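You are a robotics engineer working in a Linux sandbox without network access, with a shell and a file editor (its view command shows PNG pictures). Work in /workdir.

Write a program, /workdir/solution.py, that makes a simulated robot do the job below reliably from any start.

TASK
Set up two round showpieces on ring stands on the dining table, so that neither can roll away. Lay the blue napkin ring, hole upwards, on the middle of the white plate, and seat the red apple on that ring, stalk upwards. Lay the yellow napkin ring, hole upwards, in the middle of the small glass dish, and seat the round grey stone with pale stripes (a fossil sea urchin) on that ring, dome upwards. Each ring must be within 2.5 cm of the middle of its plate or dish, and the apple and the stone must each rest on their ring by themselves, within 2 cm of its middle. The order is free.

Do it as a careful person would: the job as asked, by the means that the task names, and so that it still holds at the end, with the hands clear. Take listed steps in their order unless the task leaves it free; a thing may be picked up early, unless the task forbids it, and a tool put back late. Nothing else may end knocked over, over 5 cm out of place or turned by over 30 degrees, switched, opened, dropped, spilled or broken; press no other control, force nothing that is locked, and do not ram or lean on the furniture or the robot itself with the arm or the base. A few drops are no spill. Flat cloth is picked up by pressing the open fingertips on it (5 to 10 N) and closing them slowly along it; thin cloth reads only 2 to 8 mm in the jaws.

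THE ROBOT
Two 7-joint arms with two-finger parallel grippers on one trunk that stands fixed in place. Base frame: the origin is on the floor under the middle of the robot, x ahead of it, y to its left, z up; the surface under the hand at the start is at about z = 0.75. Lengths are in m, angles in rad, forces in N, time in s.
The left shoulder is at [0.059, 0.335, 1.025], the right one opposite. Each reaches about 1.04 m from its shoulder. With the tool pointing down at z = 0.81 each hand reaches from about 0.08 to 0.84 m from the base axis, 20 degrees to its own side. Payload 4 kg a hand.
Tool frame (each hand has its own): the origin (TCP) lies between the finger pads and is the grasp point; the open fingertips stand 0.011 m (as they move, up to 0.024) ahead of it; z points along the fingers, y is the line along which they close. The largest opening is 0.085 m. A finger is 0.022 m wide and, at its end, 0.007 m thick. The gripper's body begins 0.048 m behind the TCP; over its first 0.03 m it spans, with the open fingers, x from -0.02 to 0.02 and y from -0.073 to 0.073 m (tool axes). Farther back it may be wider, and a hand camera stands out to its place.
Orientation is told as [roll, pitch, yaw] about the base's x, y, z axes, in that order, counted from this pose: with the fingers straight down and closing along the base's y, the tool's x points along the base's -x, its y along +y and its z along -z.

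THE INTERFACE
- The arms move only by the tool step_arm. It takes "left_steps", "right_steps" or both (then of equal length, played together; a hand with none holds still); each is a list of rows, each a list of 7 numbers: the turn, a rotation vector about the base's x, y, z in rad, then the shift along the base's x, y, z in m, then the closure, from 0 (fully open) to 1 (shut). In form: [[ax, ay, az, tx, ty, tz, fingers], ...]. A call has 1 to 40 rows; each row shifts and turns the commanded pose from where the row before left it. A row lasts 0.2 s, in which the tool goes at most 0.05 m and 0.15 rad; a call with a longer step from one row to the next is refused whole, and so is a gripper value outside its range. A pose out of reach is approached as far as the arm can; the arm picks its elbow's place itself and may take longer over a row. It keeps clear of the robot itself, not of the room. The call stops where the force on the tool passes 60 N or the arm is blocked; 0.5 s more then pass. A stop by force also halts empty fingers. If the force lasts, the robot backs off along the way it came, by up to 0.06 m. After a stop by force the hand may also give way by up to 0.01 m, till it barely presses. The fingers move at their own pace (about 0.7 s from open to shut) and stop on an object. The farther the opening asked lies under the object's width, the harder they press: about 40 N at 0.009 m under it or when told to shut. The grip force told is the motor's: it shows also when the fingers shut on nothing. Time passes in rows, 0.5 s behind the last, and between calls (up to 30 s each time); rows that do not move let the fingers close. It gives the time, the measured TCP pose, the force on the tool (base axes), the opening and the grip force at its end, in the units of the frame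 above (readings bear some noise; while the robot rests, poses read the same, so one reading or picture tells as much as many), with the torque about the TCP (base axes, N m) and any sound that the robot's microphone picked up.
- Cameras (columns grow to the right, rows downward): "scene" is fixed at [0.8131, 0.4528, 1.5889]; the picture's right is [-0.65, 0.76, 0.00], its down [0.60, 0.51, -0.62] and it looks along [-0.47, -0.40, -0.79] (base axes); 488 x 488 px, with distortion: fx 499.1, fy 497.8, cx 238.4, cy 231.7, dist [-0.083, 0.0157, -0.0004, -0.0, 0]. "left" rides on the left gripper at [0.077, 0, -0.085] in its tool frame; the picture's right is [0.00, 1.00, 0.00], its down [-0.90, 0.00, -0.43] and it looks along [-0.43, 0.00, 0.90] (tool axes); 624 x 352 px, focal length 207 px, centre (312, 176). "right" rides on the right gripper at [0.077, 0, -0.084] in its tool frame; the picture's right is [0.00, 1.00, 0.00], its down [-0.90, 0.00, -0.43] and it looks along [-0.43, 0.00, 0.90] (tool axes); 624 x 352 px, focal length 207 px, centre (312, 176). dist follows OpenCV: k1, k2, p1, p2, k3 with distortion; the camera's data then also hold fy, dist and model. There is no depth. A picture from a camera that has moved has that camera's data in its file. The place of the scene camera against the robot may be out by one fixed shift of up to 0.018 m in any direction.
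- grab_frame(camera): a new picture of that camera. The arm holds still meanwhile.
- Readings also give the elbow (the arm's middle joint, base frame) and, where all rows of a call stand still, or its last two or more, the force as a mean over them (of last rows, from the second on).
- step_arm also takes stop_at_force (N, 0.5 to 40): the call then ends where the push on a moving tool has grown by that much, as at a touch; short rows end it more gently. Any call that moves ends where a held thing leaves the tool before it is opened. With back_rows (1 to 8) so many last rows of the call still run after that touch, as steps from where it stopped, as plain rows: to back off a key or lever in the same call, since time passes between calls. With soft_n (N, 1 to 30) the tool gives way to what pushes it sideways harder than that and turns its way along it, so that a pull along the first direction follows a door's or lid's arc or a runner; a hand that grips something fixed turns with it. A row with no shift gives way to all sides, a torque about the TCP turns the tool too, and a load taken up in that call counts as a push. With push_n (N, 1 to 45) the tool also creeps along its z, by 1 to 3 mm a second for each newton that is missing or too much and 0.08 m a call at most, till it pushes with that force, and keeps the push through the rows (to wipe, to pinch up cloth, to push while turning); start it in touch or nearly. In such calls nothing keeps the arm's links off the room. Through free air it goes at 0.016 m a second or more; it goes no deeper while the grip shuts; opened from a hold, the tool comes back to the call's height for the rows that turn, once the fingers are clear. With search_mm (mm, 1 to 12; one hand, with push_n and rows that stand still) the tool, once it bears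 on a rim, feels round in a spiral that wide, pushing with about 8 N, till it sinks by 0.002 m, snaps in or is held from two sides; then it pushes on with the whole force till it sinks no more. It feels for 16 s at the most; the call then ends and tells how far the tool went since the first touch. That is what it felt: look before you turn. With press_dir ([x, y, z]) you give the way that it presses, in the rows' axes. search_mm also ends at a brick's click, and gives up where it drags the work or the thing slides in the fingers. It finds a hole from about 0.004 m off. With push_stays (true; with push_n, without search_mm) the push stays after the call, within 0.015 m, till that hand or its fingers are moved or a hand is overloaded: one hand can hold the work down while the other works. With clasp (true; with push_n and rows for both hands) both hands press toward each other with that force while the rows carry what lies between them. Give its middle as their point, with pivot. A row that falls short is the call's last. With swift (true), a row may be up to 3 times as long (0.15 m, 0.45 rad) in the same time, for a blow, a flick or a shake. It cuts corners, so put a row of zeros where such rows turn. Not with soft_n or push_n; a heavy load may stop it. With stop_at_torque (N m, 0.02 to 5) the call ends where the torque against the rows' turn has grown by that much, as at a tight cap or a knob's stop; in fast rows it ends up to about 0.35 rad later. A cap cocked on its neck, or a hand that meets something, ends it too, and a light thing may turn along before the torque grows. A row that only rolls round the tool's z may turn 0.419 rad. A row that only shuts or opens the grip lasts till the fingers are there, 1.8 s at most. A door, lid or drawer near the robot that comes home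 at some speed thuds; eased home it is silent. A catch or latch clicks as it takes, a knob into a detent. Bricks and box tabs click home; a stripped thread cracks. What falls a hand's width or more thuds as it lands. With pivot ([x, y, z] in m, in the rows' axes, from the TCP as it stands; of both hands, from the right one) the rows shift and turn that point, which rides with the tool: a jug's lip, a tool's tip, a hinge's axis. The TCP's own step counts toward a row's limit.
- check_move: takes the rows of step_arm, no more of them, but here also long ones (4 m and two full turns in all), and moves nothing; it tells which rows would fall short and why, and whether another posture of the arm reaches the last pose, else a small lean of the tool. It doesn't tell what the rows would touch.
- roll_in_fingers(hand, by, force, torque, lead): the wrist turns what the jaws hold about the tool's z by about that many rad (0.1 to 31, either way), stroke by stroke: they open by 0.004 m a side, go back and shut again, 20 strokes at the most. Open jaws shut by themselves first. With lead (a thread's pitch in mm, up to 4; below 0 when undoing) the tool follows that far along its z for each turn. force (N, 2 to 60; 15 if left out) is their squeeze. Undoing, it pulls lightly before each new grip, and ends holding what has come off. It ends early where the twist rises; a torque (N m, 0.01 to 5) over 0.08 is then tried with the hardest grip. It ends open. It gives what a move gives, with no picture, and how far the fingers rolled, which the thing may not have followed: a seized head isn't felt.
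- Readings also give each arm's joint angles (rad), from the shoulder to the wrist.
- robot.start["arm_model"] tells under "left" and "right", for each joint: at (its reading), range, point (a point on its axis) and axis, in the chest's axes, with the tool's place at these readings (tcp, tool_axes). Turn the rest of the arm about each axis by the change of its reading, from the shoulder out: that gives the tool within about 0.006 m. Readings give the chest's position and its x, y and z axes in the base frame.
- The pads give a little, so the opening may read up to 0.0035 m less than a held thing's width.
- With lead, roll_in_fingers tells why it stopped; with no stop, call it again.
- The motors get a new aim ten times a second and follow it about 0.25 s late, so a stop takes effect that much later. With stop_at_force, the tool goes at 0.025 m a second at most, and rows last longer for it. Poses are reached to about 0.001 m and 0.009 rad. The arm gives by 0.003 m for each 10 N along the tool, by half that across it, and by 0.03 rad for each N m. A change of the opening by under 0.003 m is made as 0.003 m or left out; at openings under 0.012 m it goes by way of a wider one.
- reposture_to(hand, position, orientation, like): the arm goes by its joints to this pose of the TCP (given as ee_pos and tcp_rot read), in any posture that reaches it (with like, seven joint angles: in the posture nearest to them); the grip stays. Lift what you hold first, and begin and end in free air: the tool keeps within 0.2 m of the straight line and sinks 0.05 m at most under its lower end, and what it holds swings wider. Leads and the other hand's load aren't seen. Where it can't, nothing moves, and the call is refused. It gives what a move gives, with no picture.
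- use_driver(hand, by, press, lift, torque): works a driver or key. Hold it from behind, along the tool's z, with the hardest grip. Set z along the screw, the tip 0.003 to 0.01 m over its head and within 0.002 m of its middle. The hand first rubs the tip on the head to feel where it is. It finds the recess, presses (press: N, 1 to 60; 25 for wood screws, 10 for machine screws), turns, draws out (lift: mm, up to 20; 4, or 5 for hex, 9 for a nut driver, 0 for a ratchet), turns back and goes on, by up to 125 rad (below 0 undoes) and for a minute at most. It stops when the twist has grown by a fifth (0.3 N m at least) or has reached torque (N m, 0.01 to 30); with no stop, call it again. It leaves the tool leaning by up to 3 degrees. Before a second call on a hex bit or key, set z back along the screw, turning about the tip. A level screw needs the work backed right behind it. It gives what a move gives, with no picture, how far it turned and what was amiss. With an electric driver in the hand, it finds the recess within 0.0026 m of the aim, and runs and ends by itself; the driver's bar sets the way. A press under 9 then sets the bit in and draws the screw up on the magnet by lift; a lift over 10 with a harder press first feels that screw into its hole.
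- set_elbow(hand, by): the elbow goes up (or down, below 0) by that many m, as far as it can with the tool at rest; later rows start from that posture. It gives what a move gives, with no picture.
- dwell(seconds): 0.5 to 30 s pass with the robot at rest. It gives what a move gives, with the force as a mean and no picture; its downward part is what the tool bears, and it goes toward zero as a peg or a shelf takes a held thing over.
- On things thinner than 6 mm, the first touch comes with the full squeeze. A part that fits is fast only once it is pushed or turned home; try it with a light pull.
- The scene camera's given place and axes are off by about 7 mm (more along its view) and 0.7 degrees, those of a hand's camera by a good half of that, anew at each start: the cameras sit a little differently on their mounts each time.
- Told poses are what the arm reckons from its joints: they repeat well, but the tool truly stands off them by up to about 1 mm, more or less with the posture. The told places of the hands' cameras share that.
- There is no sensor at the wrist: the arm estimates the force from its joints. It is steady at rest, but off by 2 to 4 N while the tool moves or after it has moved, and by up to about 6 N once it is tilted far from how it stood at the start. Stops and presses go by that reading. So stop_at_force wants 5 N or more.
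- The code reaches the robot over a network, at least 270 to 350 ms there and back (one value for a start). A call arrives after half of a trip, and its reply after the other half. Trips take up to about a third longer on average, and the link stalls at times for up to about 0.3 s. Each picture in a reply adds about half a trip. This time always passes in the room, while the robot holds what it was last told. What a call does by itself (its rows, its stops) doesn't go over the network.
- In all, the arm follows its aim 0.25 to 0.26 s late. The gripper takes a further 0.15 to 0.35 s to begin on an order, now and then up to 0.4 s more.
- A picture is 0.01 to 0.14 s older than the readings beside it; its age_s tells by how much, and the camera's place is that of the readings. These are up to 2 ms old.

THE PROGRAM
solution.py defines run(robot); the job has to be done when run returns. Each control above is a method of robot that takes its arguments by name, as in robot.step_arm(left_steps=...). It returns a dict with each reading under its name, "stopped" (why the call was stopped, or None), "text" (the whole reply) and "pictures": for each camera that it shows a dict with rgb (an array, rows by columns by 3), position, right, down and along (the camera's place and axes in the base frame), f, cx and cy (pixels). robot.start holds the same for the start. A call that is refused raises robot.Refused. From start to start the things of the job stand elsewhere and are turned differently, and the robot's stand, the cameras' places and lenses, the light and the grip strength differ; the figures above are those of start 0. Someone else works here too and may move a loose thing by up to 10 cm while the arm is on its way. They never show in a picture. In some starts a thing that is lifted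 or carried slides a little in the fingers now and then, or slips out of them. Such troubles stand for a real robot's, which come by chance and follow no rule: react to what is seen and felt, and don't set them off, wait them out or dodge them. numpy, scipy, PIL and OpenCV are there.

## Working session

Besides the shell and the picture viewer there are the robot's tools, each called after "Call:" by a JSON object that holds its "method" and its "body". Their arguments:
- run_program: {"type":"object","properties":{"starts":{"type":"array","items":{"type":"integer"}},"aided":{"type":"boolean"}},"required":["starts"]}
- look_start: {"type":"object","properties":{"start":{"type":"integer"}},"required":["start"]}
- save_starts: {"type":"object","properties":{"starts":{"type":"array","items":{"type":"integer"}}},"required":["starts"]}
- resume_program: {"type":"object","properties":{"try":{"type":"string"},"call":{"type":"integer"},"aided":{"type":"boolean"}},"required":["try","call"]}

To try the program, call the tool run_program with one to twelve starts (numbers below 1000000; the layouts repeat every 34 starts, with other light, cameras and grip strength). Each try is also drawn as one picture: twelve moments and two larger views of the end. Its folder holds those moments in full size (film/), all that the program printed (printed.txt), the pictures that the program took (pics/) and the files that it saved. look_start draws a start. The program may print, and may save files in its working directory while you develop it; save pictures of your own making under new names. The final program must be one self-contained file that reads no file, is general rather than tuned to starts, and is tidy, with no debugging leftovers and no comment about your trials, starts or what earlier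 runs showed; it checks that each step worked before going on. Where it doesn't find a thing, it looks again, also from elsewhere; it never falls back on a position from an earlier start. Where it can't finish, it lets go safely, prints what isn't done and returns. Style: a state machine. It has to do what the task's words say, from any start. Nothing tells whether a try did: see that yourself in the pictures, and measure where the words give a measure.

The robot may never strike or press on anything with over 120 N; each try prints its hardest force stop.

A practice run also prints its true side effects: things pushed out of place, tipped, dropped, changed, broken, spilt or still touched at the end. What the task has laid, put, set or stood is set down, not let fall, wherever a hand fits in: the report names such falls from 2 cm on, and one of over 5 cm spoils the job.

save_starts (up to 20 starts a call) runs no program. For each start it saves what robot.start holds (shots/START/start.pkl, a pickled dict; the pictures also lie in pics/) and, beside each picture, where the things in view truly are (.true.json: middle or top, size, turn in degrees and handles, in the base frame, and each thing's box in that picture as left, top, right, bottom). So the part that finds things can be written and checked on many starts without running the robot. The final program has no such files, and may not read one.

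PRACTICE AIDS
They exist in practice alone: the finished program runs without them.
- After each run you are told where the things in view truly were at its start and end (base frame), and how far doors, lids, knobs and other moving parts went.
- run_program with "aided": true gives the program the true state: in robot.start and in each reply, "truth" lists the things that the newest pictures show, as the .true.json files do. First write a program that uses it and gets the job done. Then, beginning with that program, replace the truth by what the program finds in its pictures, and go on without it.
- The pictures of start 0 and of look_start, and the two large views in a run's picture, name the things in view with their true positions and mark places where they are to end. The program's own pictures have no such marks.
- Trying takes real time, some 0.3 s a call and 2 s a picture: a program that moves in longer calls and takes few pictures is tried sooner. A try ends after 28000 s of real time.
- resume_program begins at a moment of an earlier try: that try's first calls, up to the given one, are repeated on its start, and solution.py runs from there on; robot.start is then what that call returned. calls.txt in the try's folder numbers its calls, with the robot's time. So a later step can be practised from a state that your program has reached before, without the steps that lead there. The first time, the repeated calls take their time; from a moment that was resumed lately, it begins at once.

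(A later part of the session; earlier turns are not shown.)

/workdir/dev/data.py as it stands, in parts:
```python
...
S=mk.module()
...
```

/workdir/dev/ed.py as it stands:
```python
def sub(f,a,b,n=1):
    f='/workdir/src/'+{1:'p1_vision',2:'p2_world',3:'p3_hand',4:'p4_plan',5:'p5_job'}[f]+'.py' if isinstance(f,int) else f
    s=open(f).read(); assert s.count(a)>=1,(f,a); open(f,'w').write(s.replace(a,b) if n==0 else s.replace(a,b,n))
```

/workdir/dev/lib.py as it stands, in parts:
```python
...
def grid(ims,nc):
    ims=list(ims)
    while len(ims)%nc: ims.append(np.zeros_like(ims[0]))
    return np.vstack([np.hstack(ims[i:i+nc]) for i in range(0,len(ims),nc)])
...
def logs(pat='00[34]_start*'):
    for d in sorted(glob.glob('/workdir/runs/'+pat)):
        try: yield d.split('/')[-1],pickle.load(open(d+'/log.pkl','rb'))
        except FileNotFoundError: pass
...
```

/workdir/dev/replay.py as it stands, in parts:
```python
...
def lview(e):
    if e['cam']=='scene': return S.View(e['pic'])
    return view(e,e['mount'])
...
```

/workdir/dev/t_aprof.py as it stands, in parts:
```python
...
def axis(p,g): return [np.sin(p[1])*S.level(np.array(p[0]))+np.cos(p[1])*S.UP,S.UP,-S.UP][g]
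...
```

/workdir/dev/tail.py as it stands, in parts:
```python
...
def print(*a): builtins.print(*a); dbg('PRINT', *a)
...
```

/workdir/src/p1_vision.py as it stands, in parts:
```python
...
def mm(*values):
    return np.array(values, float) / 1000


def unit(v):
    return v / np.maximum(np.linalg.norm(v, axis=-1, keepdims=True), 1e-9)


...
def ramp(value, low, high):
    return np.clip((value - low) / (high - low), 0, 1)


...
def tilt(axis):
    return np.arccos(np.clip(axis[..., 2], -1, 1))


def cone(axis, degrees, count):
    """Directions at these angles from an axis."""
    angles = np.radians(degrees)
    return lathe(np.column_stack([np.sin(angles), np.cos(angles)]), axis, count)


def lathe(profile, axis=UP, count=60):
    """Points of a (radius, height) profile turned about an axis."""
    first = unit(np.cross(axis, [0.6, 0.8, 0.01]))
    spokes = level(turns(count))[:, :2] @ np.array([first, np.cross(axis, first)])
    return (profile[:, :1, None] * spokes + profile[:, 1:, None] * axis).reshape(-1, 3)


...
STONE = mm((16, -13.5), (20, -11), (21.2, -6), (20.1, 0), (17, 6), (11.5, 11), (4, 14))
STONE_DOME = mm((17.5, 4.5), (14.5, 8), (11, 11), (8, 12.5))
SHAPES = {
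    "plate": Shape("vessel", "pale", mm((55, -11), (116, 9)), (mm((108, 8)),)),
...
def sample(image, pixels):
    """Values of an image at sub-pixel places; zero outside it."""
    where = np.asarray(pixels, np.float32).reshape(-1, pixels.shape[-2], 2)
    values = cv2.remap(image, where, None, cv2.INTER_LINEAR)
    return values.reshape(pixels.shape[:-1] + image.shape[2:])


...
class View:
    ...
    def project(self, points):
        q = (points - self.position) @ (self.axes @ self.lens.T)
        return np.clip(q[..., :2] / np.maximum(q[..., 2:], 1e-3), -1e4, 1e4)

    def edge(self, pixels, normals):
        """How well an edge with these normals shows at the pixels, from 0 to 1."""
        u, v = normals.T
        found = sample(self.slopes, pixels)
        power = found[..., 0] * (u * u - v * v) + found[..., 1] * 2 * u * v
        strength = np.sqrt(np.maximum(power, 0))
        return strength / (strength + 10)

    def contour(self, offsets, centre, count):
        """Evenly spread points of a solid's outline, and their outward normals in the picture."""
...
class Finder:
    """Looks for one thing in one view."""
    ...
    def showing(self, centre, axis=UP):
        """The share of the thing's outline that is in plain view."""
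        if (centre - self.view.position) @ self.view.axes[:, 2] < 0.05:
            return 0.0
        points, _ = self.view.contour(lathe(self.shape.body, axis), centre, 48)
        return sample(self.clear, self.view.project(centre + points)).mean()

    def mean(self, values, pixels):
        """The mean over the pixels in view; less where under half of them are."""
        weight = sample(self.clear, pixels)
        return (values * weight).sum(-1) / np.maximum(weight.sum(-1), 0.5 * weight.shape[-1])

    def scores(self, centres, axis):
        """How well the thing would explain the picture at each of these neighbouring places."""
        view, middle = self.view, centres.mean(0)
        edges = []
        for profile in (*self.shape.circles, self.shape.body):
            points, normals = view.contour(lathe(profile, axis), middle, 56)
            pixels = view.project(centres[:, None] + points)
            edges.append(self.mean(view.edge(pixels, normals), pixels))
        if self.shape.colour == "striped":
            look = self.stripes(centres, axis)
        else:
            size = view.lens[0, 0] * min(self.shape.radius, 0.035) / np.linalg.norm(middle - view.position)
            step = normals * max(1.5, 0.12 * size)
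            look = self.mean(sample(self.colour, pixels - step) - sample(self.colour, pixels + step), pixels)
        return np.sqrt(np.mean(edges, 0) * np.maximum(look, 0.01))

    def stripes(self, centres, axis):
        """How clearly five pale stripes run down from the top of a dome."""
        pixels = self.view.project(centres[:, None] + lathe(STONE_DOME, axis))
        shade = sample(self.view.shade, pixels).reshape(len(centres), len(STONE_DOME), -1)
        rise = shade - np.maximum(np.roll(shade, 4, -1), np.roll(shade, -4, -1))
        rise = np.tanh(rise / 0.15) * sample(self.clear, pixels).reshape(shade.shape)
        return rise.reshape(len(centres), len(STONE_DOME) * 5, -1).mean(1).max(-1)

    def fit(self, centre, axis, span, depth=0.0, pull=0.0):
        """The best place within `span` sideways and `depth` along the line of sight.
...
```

```bash
cd /workdir && cat src/p5_job.py
```

```text
# ---------------------------------------------------------------- the state machine

NEEDED = (*BOWLS, *GOALS)
MAX_PICKS = 10      # for each thing
MAX_PASSES = 5      # over its place, for each pick
MAX_TROUBLES = 20
MAX_STATES = 400
# Further places to look from, for the left hand: x, y, heading and lean in degrees.
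LOOKOUTS = ((0.45, 0.10, -30, 15), (0.72, 0.14, -15, 40), (0.42, 0.50, 20, 10), (0.72, 0.45, 10, 40))


class State(Enum):
    SURVEY = auto()
    SEARCH = auto()
    CHOOSE = auto()
    APPROACH = auto()
    GRASP = auto()
    CARRY = auto()
    SET_DOWN = auto()
    RELEASE = auto()
    RECOVER = auto()
    REVIEW = auto()
    GIVE_UP = auto()
    DONE = auto()


class Job:
    """Each state is a method that does one step, checks it and names the next state."""

    def __init__(self, robot):
        self.robot = robot
        self.hands = [Hand(robot, "left"), Hand(robot, "right")]
        self.world = World()
        self.errand = None
        self.picks = Counter()
        self.troubles = 0
        self.unfound = set()    # things that a whole search did not turn up
        self.reviewed = False   # nothing has been touched since the last look at the whole table

    def run(self):
        state = State.SURVEY
        for _ in range(MAX_STATES):
            try:
                state = getattr(self, state.name.lower())()
            except (Trouble, self.robot.Refused) as trouble:
                print(f"{state.name}: {trouble}")
                self.troubles += 1
                state = State.RECOVER if self.troubles < MAX_TROUBLES else State.GIVE_UP
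            if state in (State.DONE, State.GIVE_UP):
                break
        if state is not State.DONE:
            self.give_up()
        self.report()

    # ------------------------------------------------------------ states

    def survey(self):
        """Bring both cameras over the table, calibrate them and find the things."""
        for hand in self.hands:
            hand.park(hand.home)
            hand.calibrate()
        self.world.map_spots(self.look_at_table())
        return State.CHOOSE

    def search(self):
        """Look for missing things, from more and more places."""
        self.look_at_table()
        for x, y, heading, lean in LOOKOUTS:
            for hand in self.hands:
                pose = Pose(np.array([x, y * hand.side, 0.97]), np.radians(heading) * hand.side, np.radians(lean))
                if self.missing() and hand.can_pass(pose):
                    hand.move(pose)
                    self.world.observe([hand.view(), self.scene()], SHAPES)
                    hand.park(hand.home)
        self.unfound |= self.missing()
        return State.CHOOSE

    def choose(self):
        """Plan the first step that is still to do."""
        if self.missing():
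            return State.SEARCH
        world = self.world
        for name, base in GOALS.items():
            if world.placed(name) or name not in world.things or not world.placed(base):
                continue
            blocker = world.blocker(name)
            name = blocker or name
            if self.picks[name] >= MAX_PICKS:
                continue
            direct = not blocker and tilt(world.things[name].axis) < UPRIGHT
            self.errand = (direct and self.plan(self.hands, name, base)) or self.plan(self.hands, name, None)
            if self.errand:
                return State.APPROACH
        return State.DONE if self.reviewed else State.REVIEW

    def approach(self):
        """Go down round the thing in stages, as long as each look finds it where it was."""
        errand, hand = self.errand, self.errand.hand
        hand.rise()
        hand.opening = wide(errand.name)
        hand.move(errand.pick.at_height(TRAVEL))
        if not self.still_there(NEEDED, 0.012):
            return State.CHOOSE
        tips = errand.pick.carried(finger_parts(hand.width)[0])[:, 2].min()
        top = self.world.solid(errand.name)[:, 2].max()
        hand.move(errand.pick.shifted((top + 0.015 - tips) * UP), 0.02)
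        if not self.still_there([errand.name], 0.004):
            return State.CHOOSE
        hand.move(errand.pick, 0.005, stop_at_force=10)
        if not self.still_there([errand.name], 0.004, closely=False):
            hand.rise()
            return State.CHOOSE
        return State.GRASP

    def grasp(self):
        """Close the fingers and make sure that the thing sits well between them."""
        errand, hand, world = self.errand, self.errand.hand, self.world
        self.picks[errand.name] += 1
        self.reviewed = False
        width, seen = 2 * SHAPES[errand.name].radius, world.things[errand.name]
        hand.set_fingers(width - 0.014)
        if hand.squeeze < 8 or abs(hand.width - width) > 0.008:
            raise Trouble(f"the fingers missed the {errand.name}")
        errand.offset = hand.axes.T @ (seen.centre - hand.pose.position)
        errand.axis = hand.axes.T @ seen.axis
        if self.look_in_hand(hand.view()) > 0.007:
            raise Trouble(f"the {errand.name} is gripped off its middle")
        world.held, hand.gripping = errand.name, True
        return State.CARRY

    def carry(self):
        """Bring the thing to where the camera sees past it to its place, and then over that place."""
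        errand = self.errand
        errand.passes += 1
        if errand.passes > MAX_PASSES:
            raise Trouble(f"the {errand.name} does not come to the middle of its place")
        for back in (SHAPES[errand.name].radius + 0.02, 0) if errand.base else (0,):
            place = self.resting_pose()
            self.convey(place.shifted(-back * level(place.heading)))
            if gap(self.look_at_place(), place.position) > 0.012:
                return State.CARRY
        return State.SET_DOWN

    def set_down(self):
        """Lower the thing until it is borne, and check that it is then where it should be."""
        hand, place = self.errand.hand, self.resting_pose()
        hand.move(place.shifted(0.010 * UP), 0.01)
        self.touch_down(place)
        return State.RELEASE if gap(self.look_at_place(), hand.pose.position) < 0.005 else State.CARRY

    def release(self):
        """Let go, draw the hand straight up, and see how the thing stands by itself."""
        hand = self.errand.hand
        self.let_go()
        self.world.observe([hand.view()], NEEDED, closely=self.errand.name)
        return State.CHOOSE

    def recover(self):
        """Set aside what is still held; with empty fingers, back off and look again."""
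        errand = self.errand
        if errand is None:
            return State.SURVEY
        if errand.hand.gripping:
            aside = errand.base and self.plan([errand.hand], errand.name, None)
            if not aside:
                self.lower_here()
                return State.RELEASE
            errand.base, errand.spot, errand.place, errand.passes = None, aside.spot, aside.place, 0
            return State.CARRY
        self.let_go()
        self.world.things.pop(errand.name, None)
        self.world.observe([errand.hand.view()], NEEDED)
        return State.CHOOSE

    def review(self):
        """With both hands out of the way, check the whole table once more."""
        self.look_at_table()
        self.reviewed = True
        return State.CHOOSE

    def give_up(self):
        """Put down what is held and take the hands away, as far as that still works."""
        steps = [self.lower_here, self.let_go] if self.errand else []
        for step in (*steps, self.look_at_table):
            try:
                step()
            except (Trouble, self.robot.Refused) as trouble:
                print(f"GIVE_UP: {trouble}")

    def report(self):
        for name, base in GOALS.items():
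            if self.world.placed(name):
                print(f"Done: the {name} stands on the {base}.")
            else:
                lost = [thing for thing in (name, base) if thing not in self.world.things]
                reason = f" The {lost[0]} was not found." if lost else ""
                print(f"Not done: the {name} does not stand as it should on the {base}.{reason}")

    # ------------------------------------------------------------ planning

    def plan(self, hands, name, base):
        """The best errand that a hand can go through with the other hand aside, or None."""
        for errand in errands(self.world, hands, name, base):
            for other in self.hands:
                if other is not errand.hand:
                    other.park(other.aside)
            pick, place = errand.pick, errand.place
            if errand.hand.can_pass(pick.at_height(TRAVEL), pick, pick.shifted(0.05 * UP),
                                    place.shifted(0.05 * UP), place, place.at_height(TRAVEL)):
                return errand
        return None

    # ------------------------------------------------------------ looking

    def missing(self):
        self.unfound -= set(self.world.things)
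        return set(SHAPES) - set(self.world.things) - self.unfound

    def scene(self):
        return View(self.robot.grab_frame(camera="scene")["pictures"]["scene"])

    def look_at_table(self):
        for hand in self.hands:
            hand.park(hand.home)
        views = [*(hand.view() for hand in self.hands), self.scene()]
        self.world.observe(views, SHAPES)
        self.world.find_handle(views)
        return views

    def still_there(self, names, tolerance, closely=True):
        """Look with the working hand; if the thing to pick has hardly changed, aim at it afresh."""
        errand, world = self.errand, self.world
        before = world.things[errand.name]
        world.observe([errand.hand.view()], names, closely=errand.name if closely else None)
        seen = world.things.get(errand.name)
        if (seen is None or gap(seen.centre, before.centre) > tolerance or seen.axis @ before.axis < 0.96
                or (errand.base and world.placed(errand.name))):
            return False
        errand.pick = replace(errand.pick, position=grip_position(world, errand.name, seen, errand.pick))
        return True

    def look_in_hand(self, view):
        """Measure how the thing sits in the fingers; tell how far it has shifted across the pads."""
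        errand, hand = self.errand, self.errand.hand
        finder = Finder(view, errand.name, view.clear)
        centre, axis = hand.pose.position + hand.axes @ errand.offset, hand.axes @ errand.axis
        seen = finder.fit(centre, axis, 0.01, 0.012, pull=12)
        if seen.score < 0.2:
            raise Trouble(f"the {errand.name} does not show between the fingers")
        before, errand.offset = errand.offset, hand.axes.T @ (seen.centre - hand.pose.position)
        self.world.things[errand.name] = seen
        return abs(errand.offset[0] - before[0])

    def look_at_place(self):
        """Check the held thing and its base; tell where the hand has to be to set it down."""
        errand, world = self.errand, self.world
        view = errand.hand.view()
        self.look_in_hand(view)
        world.observe([view], NEEDED)
        if errand.base and (not world.placed(errand.base) or world.blocker(errand.name)):
            raise Trouble(f"the {errand.base} is not ready for the {errand.name}")
        return self.resting_pose().position

    # ------------------------------------------------------------ moving a held thing

    def resting_pose(self):
        """The pose of the hand in which the held thing rests where it is to go."""
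        errand, world = self.errand, self.world
        spot = world.things[errand.base].centre if errand.base else errand.spot
        axes = errand.place.axes
        resting = standing_at(world, errand.name, spot, axes @ errand.axis)
        return replace(errand.place, position=resting.centre - axes @ errand.offset)

    def convey(self, target):
        """Carry the held thing over a pose, no higher than the things on the way demand."""
        errand, hand = self.errand, self.errand.hand
        load = errand.offset + lathe(SHAPES[errand.name].body, errand.axis, 12)
        points = np.vstack([hand_points(hand.width), load])
        height = target.position[2] + 0.015
        start = hand.pose.at_height(height)
        way = [start, *start.way_to(target.at_height(height), 30)]
        height += max(0, self.world.headroom(np.array([pose.carried(points) for pose in way])))
        if "mug" not in self.world.things:
            height = max(height, TRAVEL + 0.01)
        if abs(height - hand.pose.position[2]) > 0.004:
            hand.move(hand.pose.at_height(height), 0.015)
        hand.move(target.at_height(height), 0.02)

    def touch_down(self, place):
        """Go down slowly until the hand feels the thing being borne at about this pose."""
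        hand = self.errand.hand
        for _ in range(3):
            if not hand.reach(place.shifted(-0.010 * UP), 0.001, stop_at_force=5):
                raise Trouble(f"nothing bears the {self.errand.name}")
            if hand.pose.position[2] < place.position[2] + 0.005:
                return
        if hand.pose.position[2] > place.position[2] + 0.012:
            raise Trouble(f"something is in the way of the {self.errand.name}")

    def lower_here(self):
        """Lower what is held onto whatever lies beneath it."""
        hand = self.errand.hand
        if hand.gripping:
            hand.reach(hand.pose.at_height(TABLE + 0.015), 0.002, stop_at_force=6)

    def let_go(self):
        hand = self.errand.hand
        self.world.held = None
        hand.set_fingers(max(hand.width, wide(self.errand.name)))
        hand.rise(min(TRAVEL, hand.pose.position[2] + 0.02))
        hand.rise()


def run(robot):
    Job(robot).run()
```

```bash
cd /workdir && ls; ls dev; for f in lib.py data.py replay.py crops.py tail.py hookdrop.py mk.py ed.py summ.py; do echo "--- $f"; cat dev/$f; done; ls tries 2>/dev/null | tail -20
```

```text
dev
pics
runs
shots
solution.py
src
start0
aided.py
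calib_truth.py
cols.py
crops.py
data.py
drops.py
ed.py
fing.py
fing2.py
fing3.py
glob.pkl
hookdrop.py
lib.py
m1.png
m2.png
m3.png
mk.py
mont.py
prof.py
replay.py
showlog.py
stalk.pkl
summ.py
t_a.py
t_a2.py
t_aprof.py
t_bias.py
t_c.py
t_glob.py
t_glob2.py
t_h.py
t_h2.py
t_inhand.py
t_mask.py
t_mug.py
t_mug2.py
t_o.py
t_plan.py
t_s.py
t_s2.py
t_stalk.py
t_world.py
tail.py
trace.py
true_corr.pkl
v0.py
x1.py
x2.py
--- lib.py
import json,pickle,cv2,numpy as np
from scipy.spatial.transform import Rotation as Rot
R0=np.diag([-1.,1,-1])
def start(s): return pickle.load(open(f'/workdir/shots/{s}/start.pkl','rb'))
def proj(p,P):
    P=np.atleast_2d(P)-p['position']
    x,y,z=P@p['right'],P@p['down'],P@p['along']
    x,y=x/z,y/z
    if 'dist' in p:
        k=p['dist']; r=x*x+y*y; g=1+k[0]*r+k[1]*r*r+k[4]*r**3
        x,y=x*g+2*k[2]*x*y+k[3]*(r+2*x*x),y*g+k[2]*(r+2*y*y)+2*k[3]*x*y
    return np.c_[p['cx']+p['f']*x,p['cy']+p.get('fy',p['f'])*y]
def grid(ims,nc):
    ims=list(ims)
    while len(ims)%nc: ims.append(np.zeros_like(ims[0]))
    return np.vstack([np.hstack(ims[i:i+nc]) for i in range(0,len(ims),nc)])
import glob
def logs(pat='00[34]_start*'):
    for d in sorted(glob.glob('/workdir/runs/'+pat)):
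        try: yield d.split('/')[-1],pickle.load(open(d+'/log.pkl','rb'))
        except FileNotFoundError: pass
def true_things(e):
    out={}
    for t in e['truth']:
        if 'centre' not in t: continue
        k={'apple':'apple','fossil sea urchin':'stone','glass dish':'dish','dinner plate':'plate','chequered mug':'mug'}.get(t['name']); c=np.array(t['centre'])
        if t['name']=='napkin ring':
            k='white'
            for kk in('blue','yellow'):
                if np.linalg.norm(c-e['w'][kk])<0.002: k=kk
        if k=='mug':
            a=np.radians(t['yaw']); c=c-0.0195*np.array([np.cos(a),np.sin(a),0])
        if k: out[k]=c
    return out
def tool(e):
    r=e['reading']; h=e['cam']
    return np.array(r[h+'_ee_pos']),Rot.from_euler('xyz',r[h+'_tcp_rot']).as_matrix()@R0
def crop(p,c,half,n=200):
    u=proj(p,c)[0]; sc=p['f']/((c-p['position'])@p['along']); k=n/(2*half*sc)
    M=np.array([[k,0,n/2-k*u[0]],[0,k,n/2-k*u[1]]])
    return cv2.warpAffine(p['rgb'][...,::-1],M,(n,n),flags=cv2.INTER_CUBIC),M
def mounted(L):
    """replace told hand camera poses by TCP reading x start mount"""
    M={}
    for e in L:
        if e['cam']=='scene': continue
        t,R=tool(e); p=e['pic']
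        if e['cam'] not in M: M[e['cam']]=(R.T@(p['position']-t),R.T@np.column_stack([p['right'],p['down'],p['along']]))
        o,A=M[e['cam']]; p['position']=t+R@o; p['right'],p['down'],p['along']=(R@A).T
    return L
--- data.py
import sys,os; sys.path.insert(0,'/workdir/dev')
from lib import *; import mk
S=mk.module()
np.set_printoptions(suppress=True,linewidth=200,precision=4)
NAME={'blue':'blue ring','yellow':'yellow ring','white':'white ring'}
def mounts(name,L):
    f='/workdir/runs/%s/mount.pkl'%name
    if os.path.exists(f): return pickle.load(open(f,'rb'))
    M={}
    for h in('left','right'):
        es=[e for e in L if e['tag'] in('start','survey') and e['cam']==h]
        t,R=tool(es[0]); p=es[0]['pic']; o=R.T@(p['position']-t); A=R.T@S.View.told_axes(p)
        M[h]=(o+S.camera_shift([S.View(e['pic'],o,A) for e in es]),A)
    pickle.dump(M,open(f,'wb')); return M
def view(e,M):
    if e['cam']=='scene': return S.View(e['pic'])
    t,R=tool(e); o,A=M[e['cam']]; v=S.View(e['pic'],t+R@o,R@A)
    v.clear=v.without([t+p@R.T for p in S.finger_parts(e['reading'][e['cam']+'_gripper_width'])])
    return v
def shots(pat='00[34]_start*',keep=lambda e:True):
    for name,L in logs(pat):
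        M=mounts(name,L)
        for e in L:
            if keep(e): yield name,e,view(e,M),{NAME.get(k,k):c for k,c in true_things(e).items()}
--- replay.py
from data import *
def lview(e):
    if e['cam']=='scene': return S.View(e['pic'])
    return view(e,e['mount'])
def world(e):
    W=S.World(); W.things={k:S.Sighting(*v) for k,v in e['things'].items()}; W.held=e['held']; return W
def show(W): return ' | '.join('%s %s s%.2f t%.0f'%(k[:3],v.centre.round(3),v.score,np.degrees(S.tilt(v.axis))) for k,v in W.things.items())
if __name__=='__main__':
    L=pickle.load(open('/workdir/runs/'+sys.argv[1]+'/log.pkl','rb'))
    ids=[int(i) for i in sys.argv[2].split(',')]
    W=world(L[ids[0]]); print(show(W))
    W.observe([lview(L[i]) for i in ids],S.SHAPES,closely=(sys.argv[3:] or [None])[0]); print(show(W))
    print({k:W.placed(k) for k in S.GOALS})
--- crops.py
from replay import *
# usage: run ids name
L=pickle.load(open('/workdir/runs/'+sys.argv[1]+'/log.pkl','rb')); name=sys.argv[3]
TN={'apple':'apple','stone':'fossil sea urchin'}
ims=[]
for i in map(int,sys.argv[2].split(',')):
    e=L[i]; v=lview(e); ts=[t for t in e['truth'] if t['name']==TN.get(name,'napkin ring')]
    ref=e['things'].get(name,(v.position,))[0]
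    t=min(ts,key=lambda t:np.linalg.norm(t['centre']-ref)); c=np.array(t['centre'])
    u=v.project(c); half=S.SHAPES[name].radius*1.7*v.lens[0,0]/((c-v.position)@v.axes[:,2]); k=150/half
    M=np.array([[k,0,150-k*u[0]],[0,k,150-k*u[1]]]); im=cv2.warpAffine(e['pic']['rgb'][...,::-1],M,(300,300),flags=cv2.INTER_CUBIC)
    nx=L[min(i+1,len(L)-1)]['things'].get(name)
    if nx and len(sys.argv)>4:
        p,_=v.contour(S.lathe(S.SHAPES[name].body,nx[1]),nx[0],40)
        for q in v.project(nx[0]+p): cv2.circle(im,tuple(int(a) for a in M@[*q,1]),1,(0,255,0),-1)
        q=v.project(nx[0]+nx[1]*S.SHAPES[name].body[-1,1]); cv2.circle(im,tuple(int(a) for a in M@[*q,1]),3,(255,255,0),1)
    cv2.putText(im,'%d t%s'%(i,t['tilt']),(5,20),0,0.6,(0,255,255),2); ims.append(im)
cv2.imwrite('/workdir/dev/m1.png',grid(ims,min(5,len(ims))))
--- tail.py


# ======================= development wrapper =======================
import builtins, pickle, time, traceback
_OUT = open('out.txt', 'w'); _LOG = []; _J = {}
def dbg(*a): builtins.print(*a, file=_OUT, flush=True)
def print(*a): builtins.print(*a); dbg('PRINT', *a)
np.set_printoptions(suppress=True, precision=4, linewidth=250)
class Proxy:
    def __init__(s, r):
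        s.r = r; s.start = r.start; s.Refused = r.Refused; s.reading = {k: v for k, v in r.start.items() if k != 'pictures'}; s.checks = 0
        for c in ('scene', 'left', 'right'): _LOG.append(dict(tag='start', cam=c, pic=r.start['pictures'][c], reading=s.reading, truth=r.start.get('truth'), things={}))
    def step_arm(s, **k):
        h = 'left' if 'left_steps' in k else 'right'
        if 'hook' in _J: k = _J['hook'](h, k)
        r = s.reading = s.r.step_arm(**k); rows = np.array(k[h + '_steps']); p = _J['job'].hands[h == 'right'].pose.position
        dbg('   %5.1f %s n%d' % (r['time_s'], h[0], len(rows)), np.array(r[h + '_ee_pos']), 'err', np.round(1000 * (r[h + '_ee_pos'] - p - rows[:, 3:6].sum(0)), 1), 'F', r[h + '_contact_force'], 'w', r[h + '_gripper_width'], r[h + '_gripper_force'], (r['stopped'] or '')[:110], *[l[:150] for l in r['text'].split('\n') if not l.startswith(('time', 'left', 'right', 'chest', 'stopped'))])
        return r
    def check_move(s, **k):
        r = s.r.check_move(**k)
        if 'would fall short' in r['text']: dbg('   check:', r['text'][:200].replace('\n', ' '))
        return r
    def grab_frame(s, camera):
        r = s.r.grab_frame(camera=camera); j = _J['job']
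        _LOG.append(dict(tag='%d %s %s' % (len(_LOG), _J['state'], j.errand.name.split()[0] if j.errand else ''), cam=camera, pic=r['pictures'][camera], reading=s.reading, truth=r.get('truth'),
                         things={k: (v.centre, v.axis, v.score, v.distance) for k, v in j.world.things.items()}, held=j.world.held, mount={h.name: (h.camera_place.copy(), h.camera_axes) for h in j.hands}))
        return r
_TN = {'apple': 'apple', 'stone': 'fossil sea urchin', 'dish': 'glass dish', 'plate': 'dinner plate', 'mug': 'chequered mug'}
def _desc(n, v):
    if v is None: return n + ':GONE'
    t = [t for e in _LOG[-3:][::-1] for t in e['truth'] or [] if t['name'] == _TN.get(n, 'napkin ring') and (e is _LOG[-1] or _J['state'] in ('survey', 'review', 'search'))]
    t = min(t, key=lambda t: np.linalg.norm(t['centre'] - v.centre), default=None)
    return '%s:%s s%.2f t%.0f' % (n.split()[0], np.round(v.centre, 3), v.score, np.degrees(tilt(v.axis))) + (' e%s/%s' % (np.round(1000 * (v.centre - t['centre'])).astype(int), t['tilt']) if t and n != 'mug' else '')
def _wrap():
    for st in State:
        n = st.name.lower()
        if hasattr(Job, n):
            def f(self, _f=getattr(Job, n), _n=n):
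                _J['state'] = _n; dbg(_n.upper()); r = _f(self)
                if _n == 'choose' and r is State.APPROACH:
                    e = self.errand; dbg('  plan', e.name, '->', e.base or e.spot, e.hand.name, 'pick', np.degrees([e.pick.heading, e.pick.lean]).round(), 'place', np.degrees([e.place.heading, e.place.lean]).round())
                return r
            setattr(Job, n, f)
    ob = World.observe
    def observe(self, views, names, closely=None):
        old = dict(self.things); t = time.process_time(); ob(self, views, names, closely)
        dbg('  #%d obs %.1fs' % (len(_LOG) - 1, time.process_time() - t), ' | '.join(_desc(n, self.things.get(n)) for n in SHAPES if self.things.get(n) is not old.get(n)))
    World.observe = observe
    li = Job.look_in_hand
    def look_in_hand(self, view):
        r = li(self, view); dbg('  #%d in hand' % (len(_LOG) - 1), np.round(self.errand.offset * 1000, 1), _desc(self.errand.name, self.world.things[self.errand.name])); return r
    Job.look_in_hand = look_in_hand
_wrap()
def run(robot):
    _J['state'] = ''; j = _J['job'] = Job(Proxy(robot))
    if 'setup' in globals(): setup(j)
    try: j.run()
    except Exception: print(traceback.format_exc())
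    finally: pickle.dump(_LOG, open('log.pkl', 'wb'))
--- hookdrop.py

def setup(j):
    rng = np.random.default_rng(int(j.robot.start['pictures']['scene']['rgb'].sum()) % 100000)
    budget = dict(BUDGET); plan = {}
    def hook(h, k):
        e = j.errand; rows = [list(r) for r in k[h + '_steps']]
        if not e or not e.hand.gripping or _J['state'] != 'carry' or budget.get(e.name, 0) <= 0 or not e.base: return k
        lateral = np.linalg.norm(np.sum(rows, 0)[3:5])
        if lateral < 0.02 or (lateral > 0.07 and rng.random() < 0.2): return k
        budget[e.name] -= 1
        i = int(rng.integers(0, max(1, len(rows) - 2))); rows = rows[:i + 3]
        for r in rows[i:]: r[6] = max(0.0, 1 - (2 * SHAPES[e.name].radius + 0.006) / OPEN)
        rows.append([0] * 6 + [rows[-1][6]])
        dbg('PRINT FORCED DROP', e.name, np.round(e.hand.pose.position + np.sum(rows[:i + 2], 0)[3:6], 3))
        return {h + '_steps': rows}
    _J['hook'] = hook
BUDGET = {'blue ring': 1, 'apple': 2, 'yellow ring': 1, 'stone': 1}
--- mk.py
import glob,sys,types
def source(): return ''.join(open(f).read() for f in sorted(glob.glob('/workdir/src/p*.py')))
def module():
    m=types.ModuleType('sol'); sys.modules['sol']=m; exec(compile(source(),'sol','exec'),m.__dict__); return m
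if __name__=='__main__':
    open('/workdir/solution.py','w').write(source()+''.join(open('/workdir/dev/%s.py'%t).read() for t in sys.argv[1:]))
--- ed.py
def sub(f,a,b,n=1):
    f='/workdir/src/'+{1:'p1_vision',2:'p2_world',3:'p3_hand',4:'p4_plan',5:'p5_job'}[f]+'.py' if isinstance(f,int) else f
    s=open(f).read(); assert s.count(a)>=1,(f,a); open(f,'w').write(s.replace(a,b) if n==0 else s.replace(a,b,n))
--- summ.py
import sys,glob,re,pickle,numpy as np
for d in sorted(glob.glob('/workdir/runs/%s_start*'%sys.argv[1]),key=lambda d:int(d.split('start')[-1])):
    t=open(d+'/out.txt').read().split('\n')
    plans=[re.sub(r'\s+',' ',l[7:]).replace(' ring','').replace('pick ','').replace('place ','').replace('.','') for l in t if l.startswith('  plan')]
    F=[np.linalg.norm(eval(m)) for l in t for m in re.findall(r' F (\[.*?\])',l)]
    print(d.split('/')[-1],'checks',sum('check:' in l for l in t),'maxF %.0f'%max(F),'done',sum(l.startswith('PRINT Done') for l in t))
    print('    ',' | '.join(plans))
    for l in t:
        if l.startswith('PRINT') and not l.startswith('PRINT Done') or l=='SEARCH': print('    !',l[:150])
```

```bash
cd /workdir && ls runs | tr '\n' ' '; python3 dev/crops.py 012_start8 82,84,86,88,90 stone; cp dev/m1.png dev/a.png; python3 dev/crops.py 012_start11 76,78,80,82,84 stone; cp dev/m1.png dev/b.png; python3 dev/crops.py 012_start13 96,97,99,100,100 stone; python3 -c "
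import cv2,numpy as np
cv2.imwrite('dev/m1.png',np.vstack([cv2.imread('dev/'+f+'.png') for f in ('a','b','m1')]))"
```

```text
002_start0 003_start0 003_start12 004_start1 004_start10 004_start11 004_start13 004_start2 004_start3 004_start4 004_start5 004_start6 004_start7 004_start8 004_start9 005_start16 005_start2 006_start16 006_start2 007_start16 007_start2 008_start0 008_start12 009_start0 010_start0 010_start12 010_start46 010_start9 011_start0 011_start1 011_start12 011_start2 011_start3 011_start4 011_start5 011_start6 011_start7 011_start9 012_start10 012_start11 012_start13 012_start14 012_start15 012_start8 
```

View /workdir/dev/m1.png

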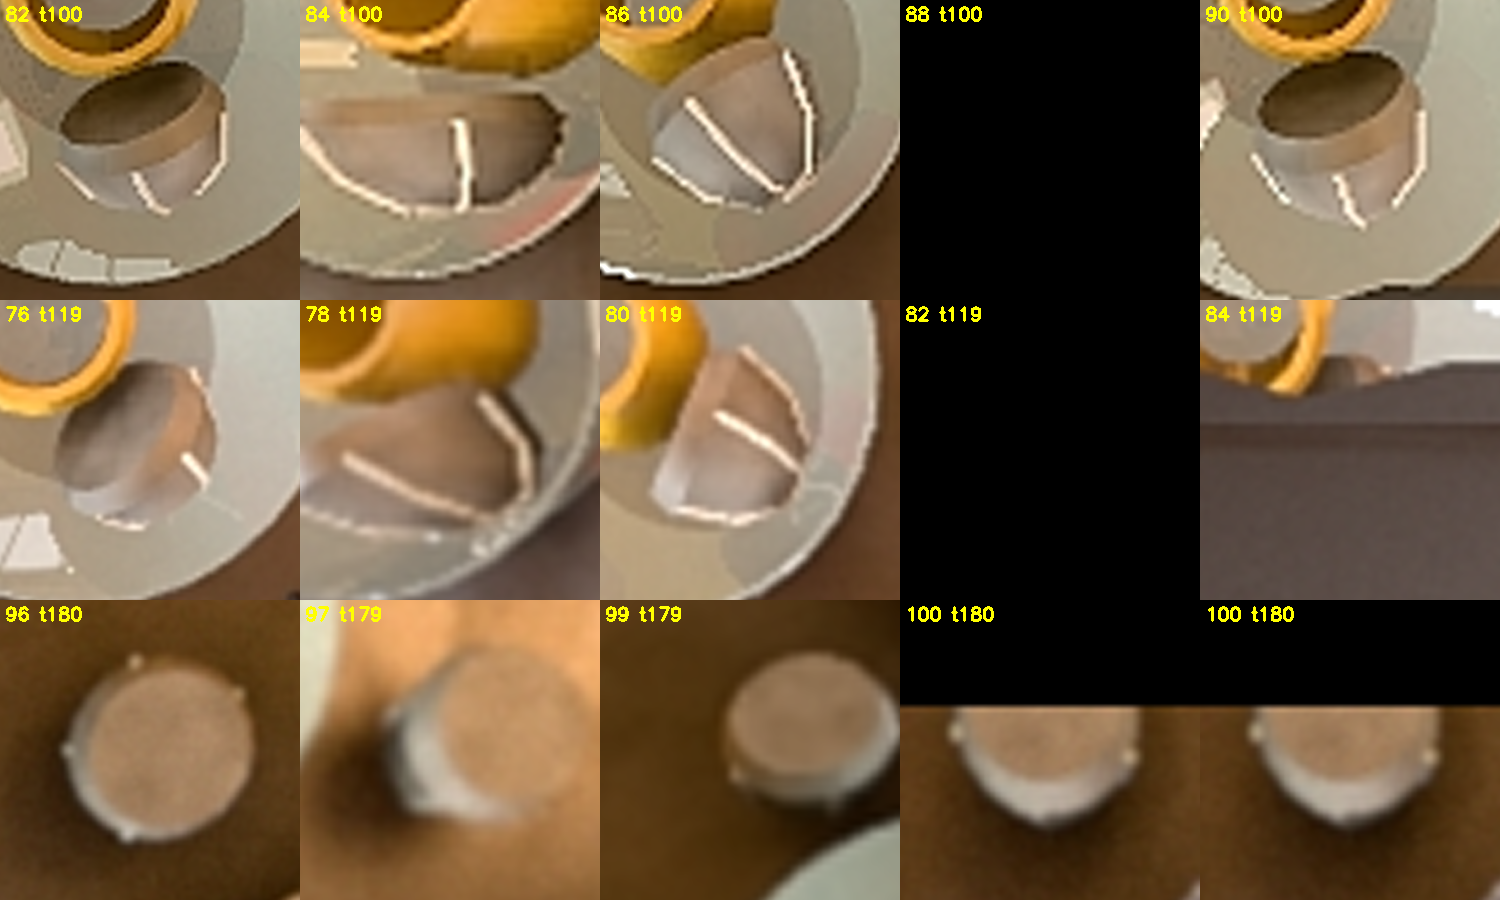

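```bash
cd /workdir && cp -r src /tmp/src_v12 && cat > dev/t_tip.py <<'EOF'
from replay import *
import time
def frames():
    for name,L in logs('01[2-9]_start*'):
        last=None
        for i,e in enumerate(L):
            if e['cam']=='scene' or 'mount' not in e or e.get('held')=='stone' or not e['truth']: continue
            t=[t for t in e['truth'] if t['name']=='fossil sea urchin']
            if t and t[0]['tilt']>15: yield name,i,e,t[0]
if __name__=='__main__':
  for name,i,e,t in frames():
    v=lview(e); c=np.array(t['centre']); F=S.Finder(v,'stone',v.clear)
    print(name,i,e['tag'],t['tilt'],c,'show %.2f'%F.showing(c),'d %.2f'%np.linalg.norm(c-v.position))
EOF
python3 dev/t_tip.py
```

```text
012_start11 76 76 recover stone 119 [0.612 0.17  0.771] show 1.00 d 0.24
012_start11 77 77 search stone 119 [0.612 0.17  0.771] show 1.00 d 0.36
012_start11 78 78 search stone 119 [0.612 0.17  0.771] show 1.00 d 0.56
012_start11 80 80 search stone 119 [0.612 0.17  0.771] show 1.00 d 0.35
012_start11 82 82 search stone 119 [0.612 0.17  0.771] show 0.00 d 0.41
012_start11 84 84 search stone 119 [0.612 0.17  0.771] show 0.00 d 0.34
012_start11 86 86 search stone 119 [0.612 0.17  0.771] show 1.00 d 0.45
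012_start11 88 88 search stone 119 [0.612 0.17  0.771] show 1.00 d 0.48
012_start11 90 90 search stone 119 [0.612 0.17  0.771] show 0.00 d 0.76
012_start11 92 92 search stone 119 [0.612 0.17  0.771] show 0.00 d 0.44
012_start11 94 94 search stone 119 [0.612 0.17  0.771] show 0.00 d 0.70
012_start11 96 96 approach yellow 119 [0.612 0.17  0.771] show 1.00 d 0.25
012_start11 97 97 review yellow 119 [0.612 0.17  0.771] show 1.00 d 0.37
012_start11 98 98 review yellow 119 [0.612 0.17  0.771] show 1.00 d 0.56
012_start13 96 96 recover stone 180 [0.665 0.03  0.763] show 1.00 d 0.25
012_start13 97 97 search stone 179 [0.665 0.031 0.763] show 1.00 d 0.44
012_start13 98 98 search stone 179 [0.665 0.03  0.763] show 1.00 d 0.47
012_start13 100 100 search stone 180 [0.665 0.03  0.763] show 0.64 d 0.36
012_start13 102 102 search stone 180 [0.665 0.03  0.763] show 0.22 d 0.37
012_start13 104 104 search stone 180 [0.665 0.03  0.763] show 0.28 d 0.35
012_start13 106 106 search stone 180 [0.665 0.03  0.763] show 0.78 d 0.37
012_start13 108 108 search stone 180 [0.665 0.03  0.763] show 0.00 d 0.61
012_start13 110 110 search stone 180 [0.665 0.03  0.763] show 0.00 d 0.66
012_start13 112 112 search stone 180 [0.665 0.03  0.763] show 0.69 d 0.53
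012_start13 114 114 search stone 180 [0.665 0.03  0.763] show 0.11 d 0.58
012_start13 116 116 review stone 180 [0.665 0.03  0.763] show 1.00 d 0.44
012_start13 117 117 review stone 180 [0.665 0.03  0.763] show 1.00 d 0.47
012_start8 82 82 recover stone 100 [0.619 0.135 0.773] show 1.00 d 0.23
012_start8 83 83 search stone 100 [0.619 0.135 0.773] show 1.00 d 0.36
012_start8 84 84 search stone 100 [0.619 0.135 0.773] show 1.00 d 0.53
012_start8 86 86 search stone 100 [0.619 0.135 0.773] show 1.00 d 0.33
012_start8 88 88 search stone 100 [0.619 0.135 0.773] show 0.00 d 0.38
012_start8 90 90 search stone 100 [0.619 0.135 0.773] show 0.99 d 0.32
012_start8 92 92 search stone 100 [0.619 0.135 0.773] show 1.00 d 0.43
012_start8 94 94 search stone 100 [0.619 0.135 0.773] show 0.58 d 0.50
012_start8 96 96 search stone 100 [0.619 0.135 0.773] show 0.00 d 0.73
012_start8 98 98 search stone 100 [0.619 0.135 0.773] show 0.00 d 0.45
012_start8 100 100 search stone 100 [0.619 0.135 0.773] show 0.00 d 0.67
012_start8 102 102 approach yellow 100 [0.619 0.135 0.773] show 1.00 d 0.23
012_start8 103 103 approach yellow 100 [0.619 0.135 0.773] show 1.00 d 0.17
012_start8 104 104 approach yellow 100 [0.62  0.135 0.773] show 1.00 d 0.14
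012_start8 105 105 review yellow 100 [0.62  0.135 0.773] show 1.00 d 0.36
012_start8 106 106 review yellow 100 [0.62  0.135 0.773] show 1.00 d 0.53
```

```bash
cd /workdir && cat > /tmp/e1.py <<'EOF'
import sys; sys.path.insert(0,'/workdir/dev')
from ed import sub
sub(1,'''STONE_DOME = mm((17.5, 4.5), (14.5, 8), (11, 11), (8, 12.5))
''','''STONE_STRIPED = mm((20.7, -1.5), (19.3, 1.5), (17.5, 4.5), (14.5, 8), (11, 11), (8, 12.5))
STONE_BASE = mm((5, -13.5), (11, -13.5))
''')
sub(1,'''            look = self.stripes(centres, axis)
''','''            underside = ramp(axis @ unit(middle - view.position), 0.1, 0.7)
            look = (1 - underside) * self.stripes(centres, axis) if underside < 1 else 0
            look += underside * self.flat_base(centres, axis) if underside else 0
''')
sub(1,'''        """How clearly five pale stripes run down from the top of a dome."""
        pixels = self.view.project(centres[:, None] + lathe(STONE_DOME, axis))
        shade = sample(self.view.shade, pixels).reshape(len(centres), len(STONE_DOME), -1)
        rise = shade - np.maximum(np.roll(shade, 4, -1), np.roll(shade, -4, -1))
        rise = np.tanh(rise / 0.15) * sample(self.clear, pixels).reshape(shade.shape)
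        return rise.reshape(len(centres), len(STONE_DOME) * 5, -1).mean(1).max(-1)
''','''        """How clearly five pale stripes run down the stone's dome, where that faces the camera."""
        points = lathe(STONE_STRIPED, axis)
        facing = ramp(unit(points - self.shape.waist * axis) @ unit(self.view.position - centres.mean(0)), 0.1, 0.5)
        pixels = self.view.project(centres[:, None] + points)
        shade = sample(self.view.shade, pixels).reshape(len(centres), -1, 60)
        rise = shade - np.maximum(np.roll(shade, 4, -1), np.roll(shade, -4, -1))
        rise = np.tanh(rise / 0.15).reshape(len(centres), -1) * sample(self.clear, pixels) * facing
        return (rise.reshape(len(centres), -1, 12).sum(1) / (facing.reshape(-1, 12).sum(0) + 1)).max(-1)

    def flat_base(self, centres, axis):
        """How clearly the stone's base shows as an even disc."""
        view = self.view
        points, normals = view.contour(lathe(self.shape.body[:1], axis), centres.mean(0), 40)
        pixels = view.project(centres[:, None] + points)
        inside = sample(view.slopes, view.project(centres[:, None] + lathe(STONE_BASE, axis, 16)))
        rough = np.sqrt(np.linalg.norm(inside, axis=-1).mean(-1))
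        return self.mean(view.edge(pixels, normals), pixels) * ramp(rough, 14, 2)
''')
EOF
python3 /tmp/e1.py && cat > dev/t_tip2.py <<'EOF'
from t_tip import *
ims=[]
def draw(e,v,s,txt):
    c=s.centre; u=v.project(c); half=0.0212*1.7*v.lens[0,0]/((c-v.position)@v.axes[:,2]); k=100/half
    M=np.array([[k,0,100-k*u[0]],[0,k,100-k*u[1]]]); im=cv2.warpAffine(e['pic']['rgb'][...,::-1],M,(200,200),flags=cv2.INTER_CUBIC)
    for prof,col in((S.STONE,(0,255,0)),(S.STONE[:1],(255,0,255))):
        p,_=v.contour(S.lathe(prof,s.axis),c,30)
        for q in v.project(c+p): cv2.circle(im,tuple(int(a) for a in M@[*q,1]),1,col,-1)
    q=v.project(c+s.axis*0.014); cv2.circle(im,tuple(int(a) for a in M@[*q,1]),3,(255,255,0),1)
    cv2.putText(im,txt,(3,14),0,0.45,(0,255,255),1); return im
if __name__=='__main__':
  for name,i,e,t in frames():
    v=lview(e); c=np.array(t['centre']); F=S.Finder(v,'stone',v.clear)
    if F.showing(c)<0.9: continue
    t0=time.time()
    axes=np.vstack([S.cone(S.UP,[a],n) for a,n in((0,1),(22,7),(45,12),(67,15),(90,16),(112,15),(135,12),(157,7),(180,1))])
    rs=sorted((F.fit(c,a,0.006) for a in axes),key=lambda s:-s.score)
    b=rs[0]
    for sp in(10,5): b=max([b]+[F.fit(b.centre,a,0.003,0.005) for a in S.cone(b.axis,[sp],8)],key=lambda s:s.score)
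    print(name,i,t['tilt'],'d %.2f'%b.distance,'est %.0f az %.0f s%.2f'%(np.degrees(S.tilt(b.axis)),np.degrees(np.arctan2(*b.axis[1::-1])),b.score),(1000*(b.centre-c)).round(),'|',' '.join('%.0f:%.2f'%(np.degrees(S.tilt(s.axis)),s.score) for s in rs[:6]),'%.1fs'%(time.time()-t0))
    ims.append(draw(e,v,b,'%d t%s e%.0f s%.2f'%(i,t['tilt'],np.degrees(S.tilt(b.axis)),b.score)))
  cv2.imwrite('/workdir/dev/m1.png',grid(ims,7))
EOF
python3 dev/t_tip2.py
```

```text
012_start11 76 119 d 0.24 est 90 az -139 s0.47 [-2. -0.  1.] | 90:0.42 90:0.38 112:0.37 90:0.31 112:0.31 90:0.29 0.8s
012_start11 77 119 d 0.36 est 97 az -139 s0.41 [-2.  2.  3.] | 90:0.36 90:0.35 112:0.35 112:0.34 157:0.32 90:0.30 0.8s
012_start11 78 119 d 0.57 est 122 az -154 s0.61 [-3. 11. -5.] | 135:0.57 112:0.57 112:0.46 112:0.43 22:0.43 90:0.40 0.7s
012_start11 80 119 d 0.36 est 123 az -150 s0.63 [ 4.  5. -7.] | 112:0.61 135:0.46 90:0.42 112:0.40 135:0.39 112:0.39 0.7s
012_start11 86 119 d 0.46 est 122 az -144 s0.46 [-4.  5. -5.] | 112:0.39 135:0.38 135:0.38 112:0.36 45:0.34 90:0.33 0.7s
012_start11 88 119 d 0.49 est 107 az -155 s0.58 [ 2. -6. -8.] | 112:0.47 135:0.45 157:0.42 135:0.41 157:0.40 90:0.40 0.7s
012_start11 96 119 d 0.23 est 116 az -34 s0.38 [13. 10. 15.] | 112:0.31 135:0.30 90:0.29 157:0.29 157:0.29 157:0.29 0.7s
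012_start11 97 119 d 0.38 est 97 az -139 s0.43 [ -2.  -4. -14.] | 90:0.40 90:0.39 112:0.38 112:0.37 112:0.33 112:0.32 0.7s
012_start11 98 119 d 0.55 est 118 az -141 s0.59 [-6. -7.  7.] | 112:0.55 135:0.51 22:0.46 45:0.43 112:0.42 135:0.42 0.6s
012_start13 96 180 d 0.23 est 166 az -47 s0.50 [ 4.  3. 15.] | 157:0.47 157:0.46 157:0.46 180:0.46 157:0.45 157:0.45 0.5s
012_start13 97 179 d 0.43 est 175 az -172 s0.43 [0. 0. 7.] | 180:0.42 90:0.41 90:0.36 157:0.35 112:0.35 157:0.35 0.5s
012_start13 98 179 d 0.46 est 175 az 53 s0.65 [-1. -3.  9.] | 180:0.60 157:0.56 157:0.51 157:0.50 135:0.49 157:0.46 0.5s
012_start13 116 180 d 0.42 est 173 az -156 s0.47 [-2.  6. 13.] | 180:0.45 90:0.41 157:0.39 157:0.38 112:0.38 157:0.38 0.5s
012_start13 117 180 d 0.47 est 175 az 98 s0.60 [ 0. -1.  6.] | 180:0.57 157:0.53 157:0.52 157:0.52 135:0.51 157:0.50 0.6s
012_start8 82 100 d 0.22 est 86 az -178 s0.50 [ 5. -1. 12.] | 90:0.43 90:0.37 67:0.33 112:0.31 112:0.29 67:0.28 0.7s
012_start8 83 100 d 0.37 est 100 az -175 s0.59 [ 2. -5. -5.] | 90:0.46 112:0.45 112:0.42 90:0.40 67:0.38 112:0.36 0.6s
012_start8 84 100 d 0.54 est 102 az -179 s0.60 [ 0. 12. -7.] | 90:0.52 112:0.48 135:0.41 90:0.41 112:0.40 157:0.40 0.6s
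012_start8 86 100 d 0.32 est 121 az -173 s0.63 [ 3. -2.  4.] | 112:0.63 90:0.54 135:0.48 112:0.43 90:0.43 112:0.40 0.7s
012_start8 90 100 d 0.32 est 90 az -177 s0.50 [3. 2. 4.] | 90:0.45 90:0.38 67:0.33 67:0.31 112:0.30 135:0.28 0.7s
012_start8 92 100 d 0.44 est 101 az -177 s0.58 [-3. 10. -9.] | 90:0.51 90:0.39 135:0.39 90:0.36 157:0.35 112:0.34 0.7s
012_start8 102 100 d 0.23 est 90 az -177 s0.49 [2. 1. 1.] | 90:0.44 90:0.38 67:0.32 67:0.31 112:0.30 135:0.28 0.7s
012_start8 103 100 d 0.16 est 80 az -175 s0.36 [ 5.  1. 10.] | 90:0.31 135:0.28 135:0.28 90:0.28 135:0.26 90:0.26 0.7s
012_start8 104 100 d 0.14 est 159 az 28 s0.44 [7. 1. 0.] | 157:0.43 90:0.35 135:0.34 135:0.33 135:0.33 157:0.32 0.7s
012_start8 105 100 d 0.37 est 103 az -180 s0.58 [ 1. -4. -4.] | 112:0.44 90:0.44 112:0.43 112:0.40 90:0.39 112:0.36 0.7s
012_start8 106 100 d 0.55 est 102 az -179 s0.60 [ 0. 16. -9.] | 90:0.52 112:0.49 135:0.43 90:0.41 157:0.40 67:0.39 0.6s
```

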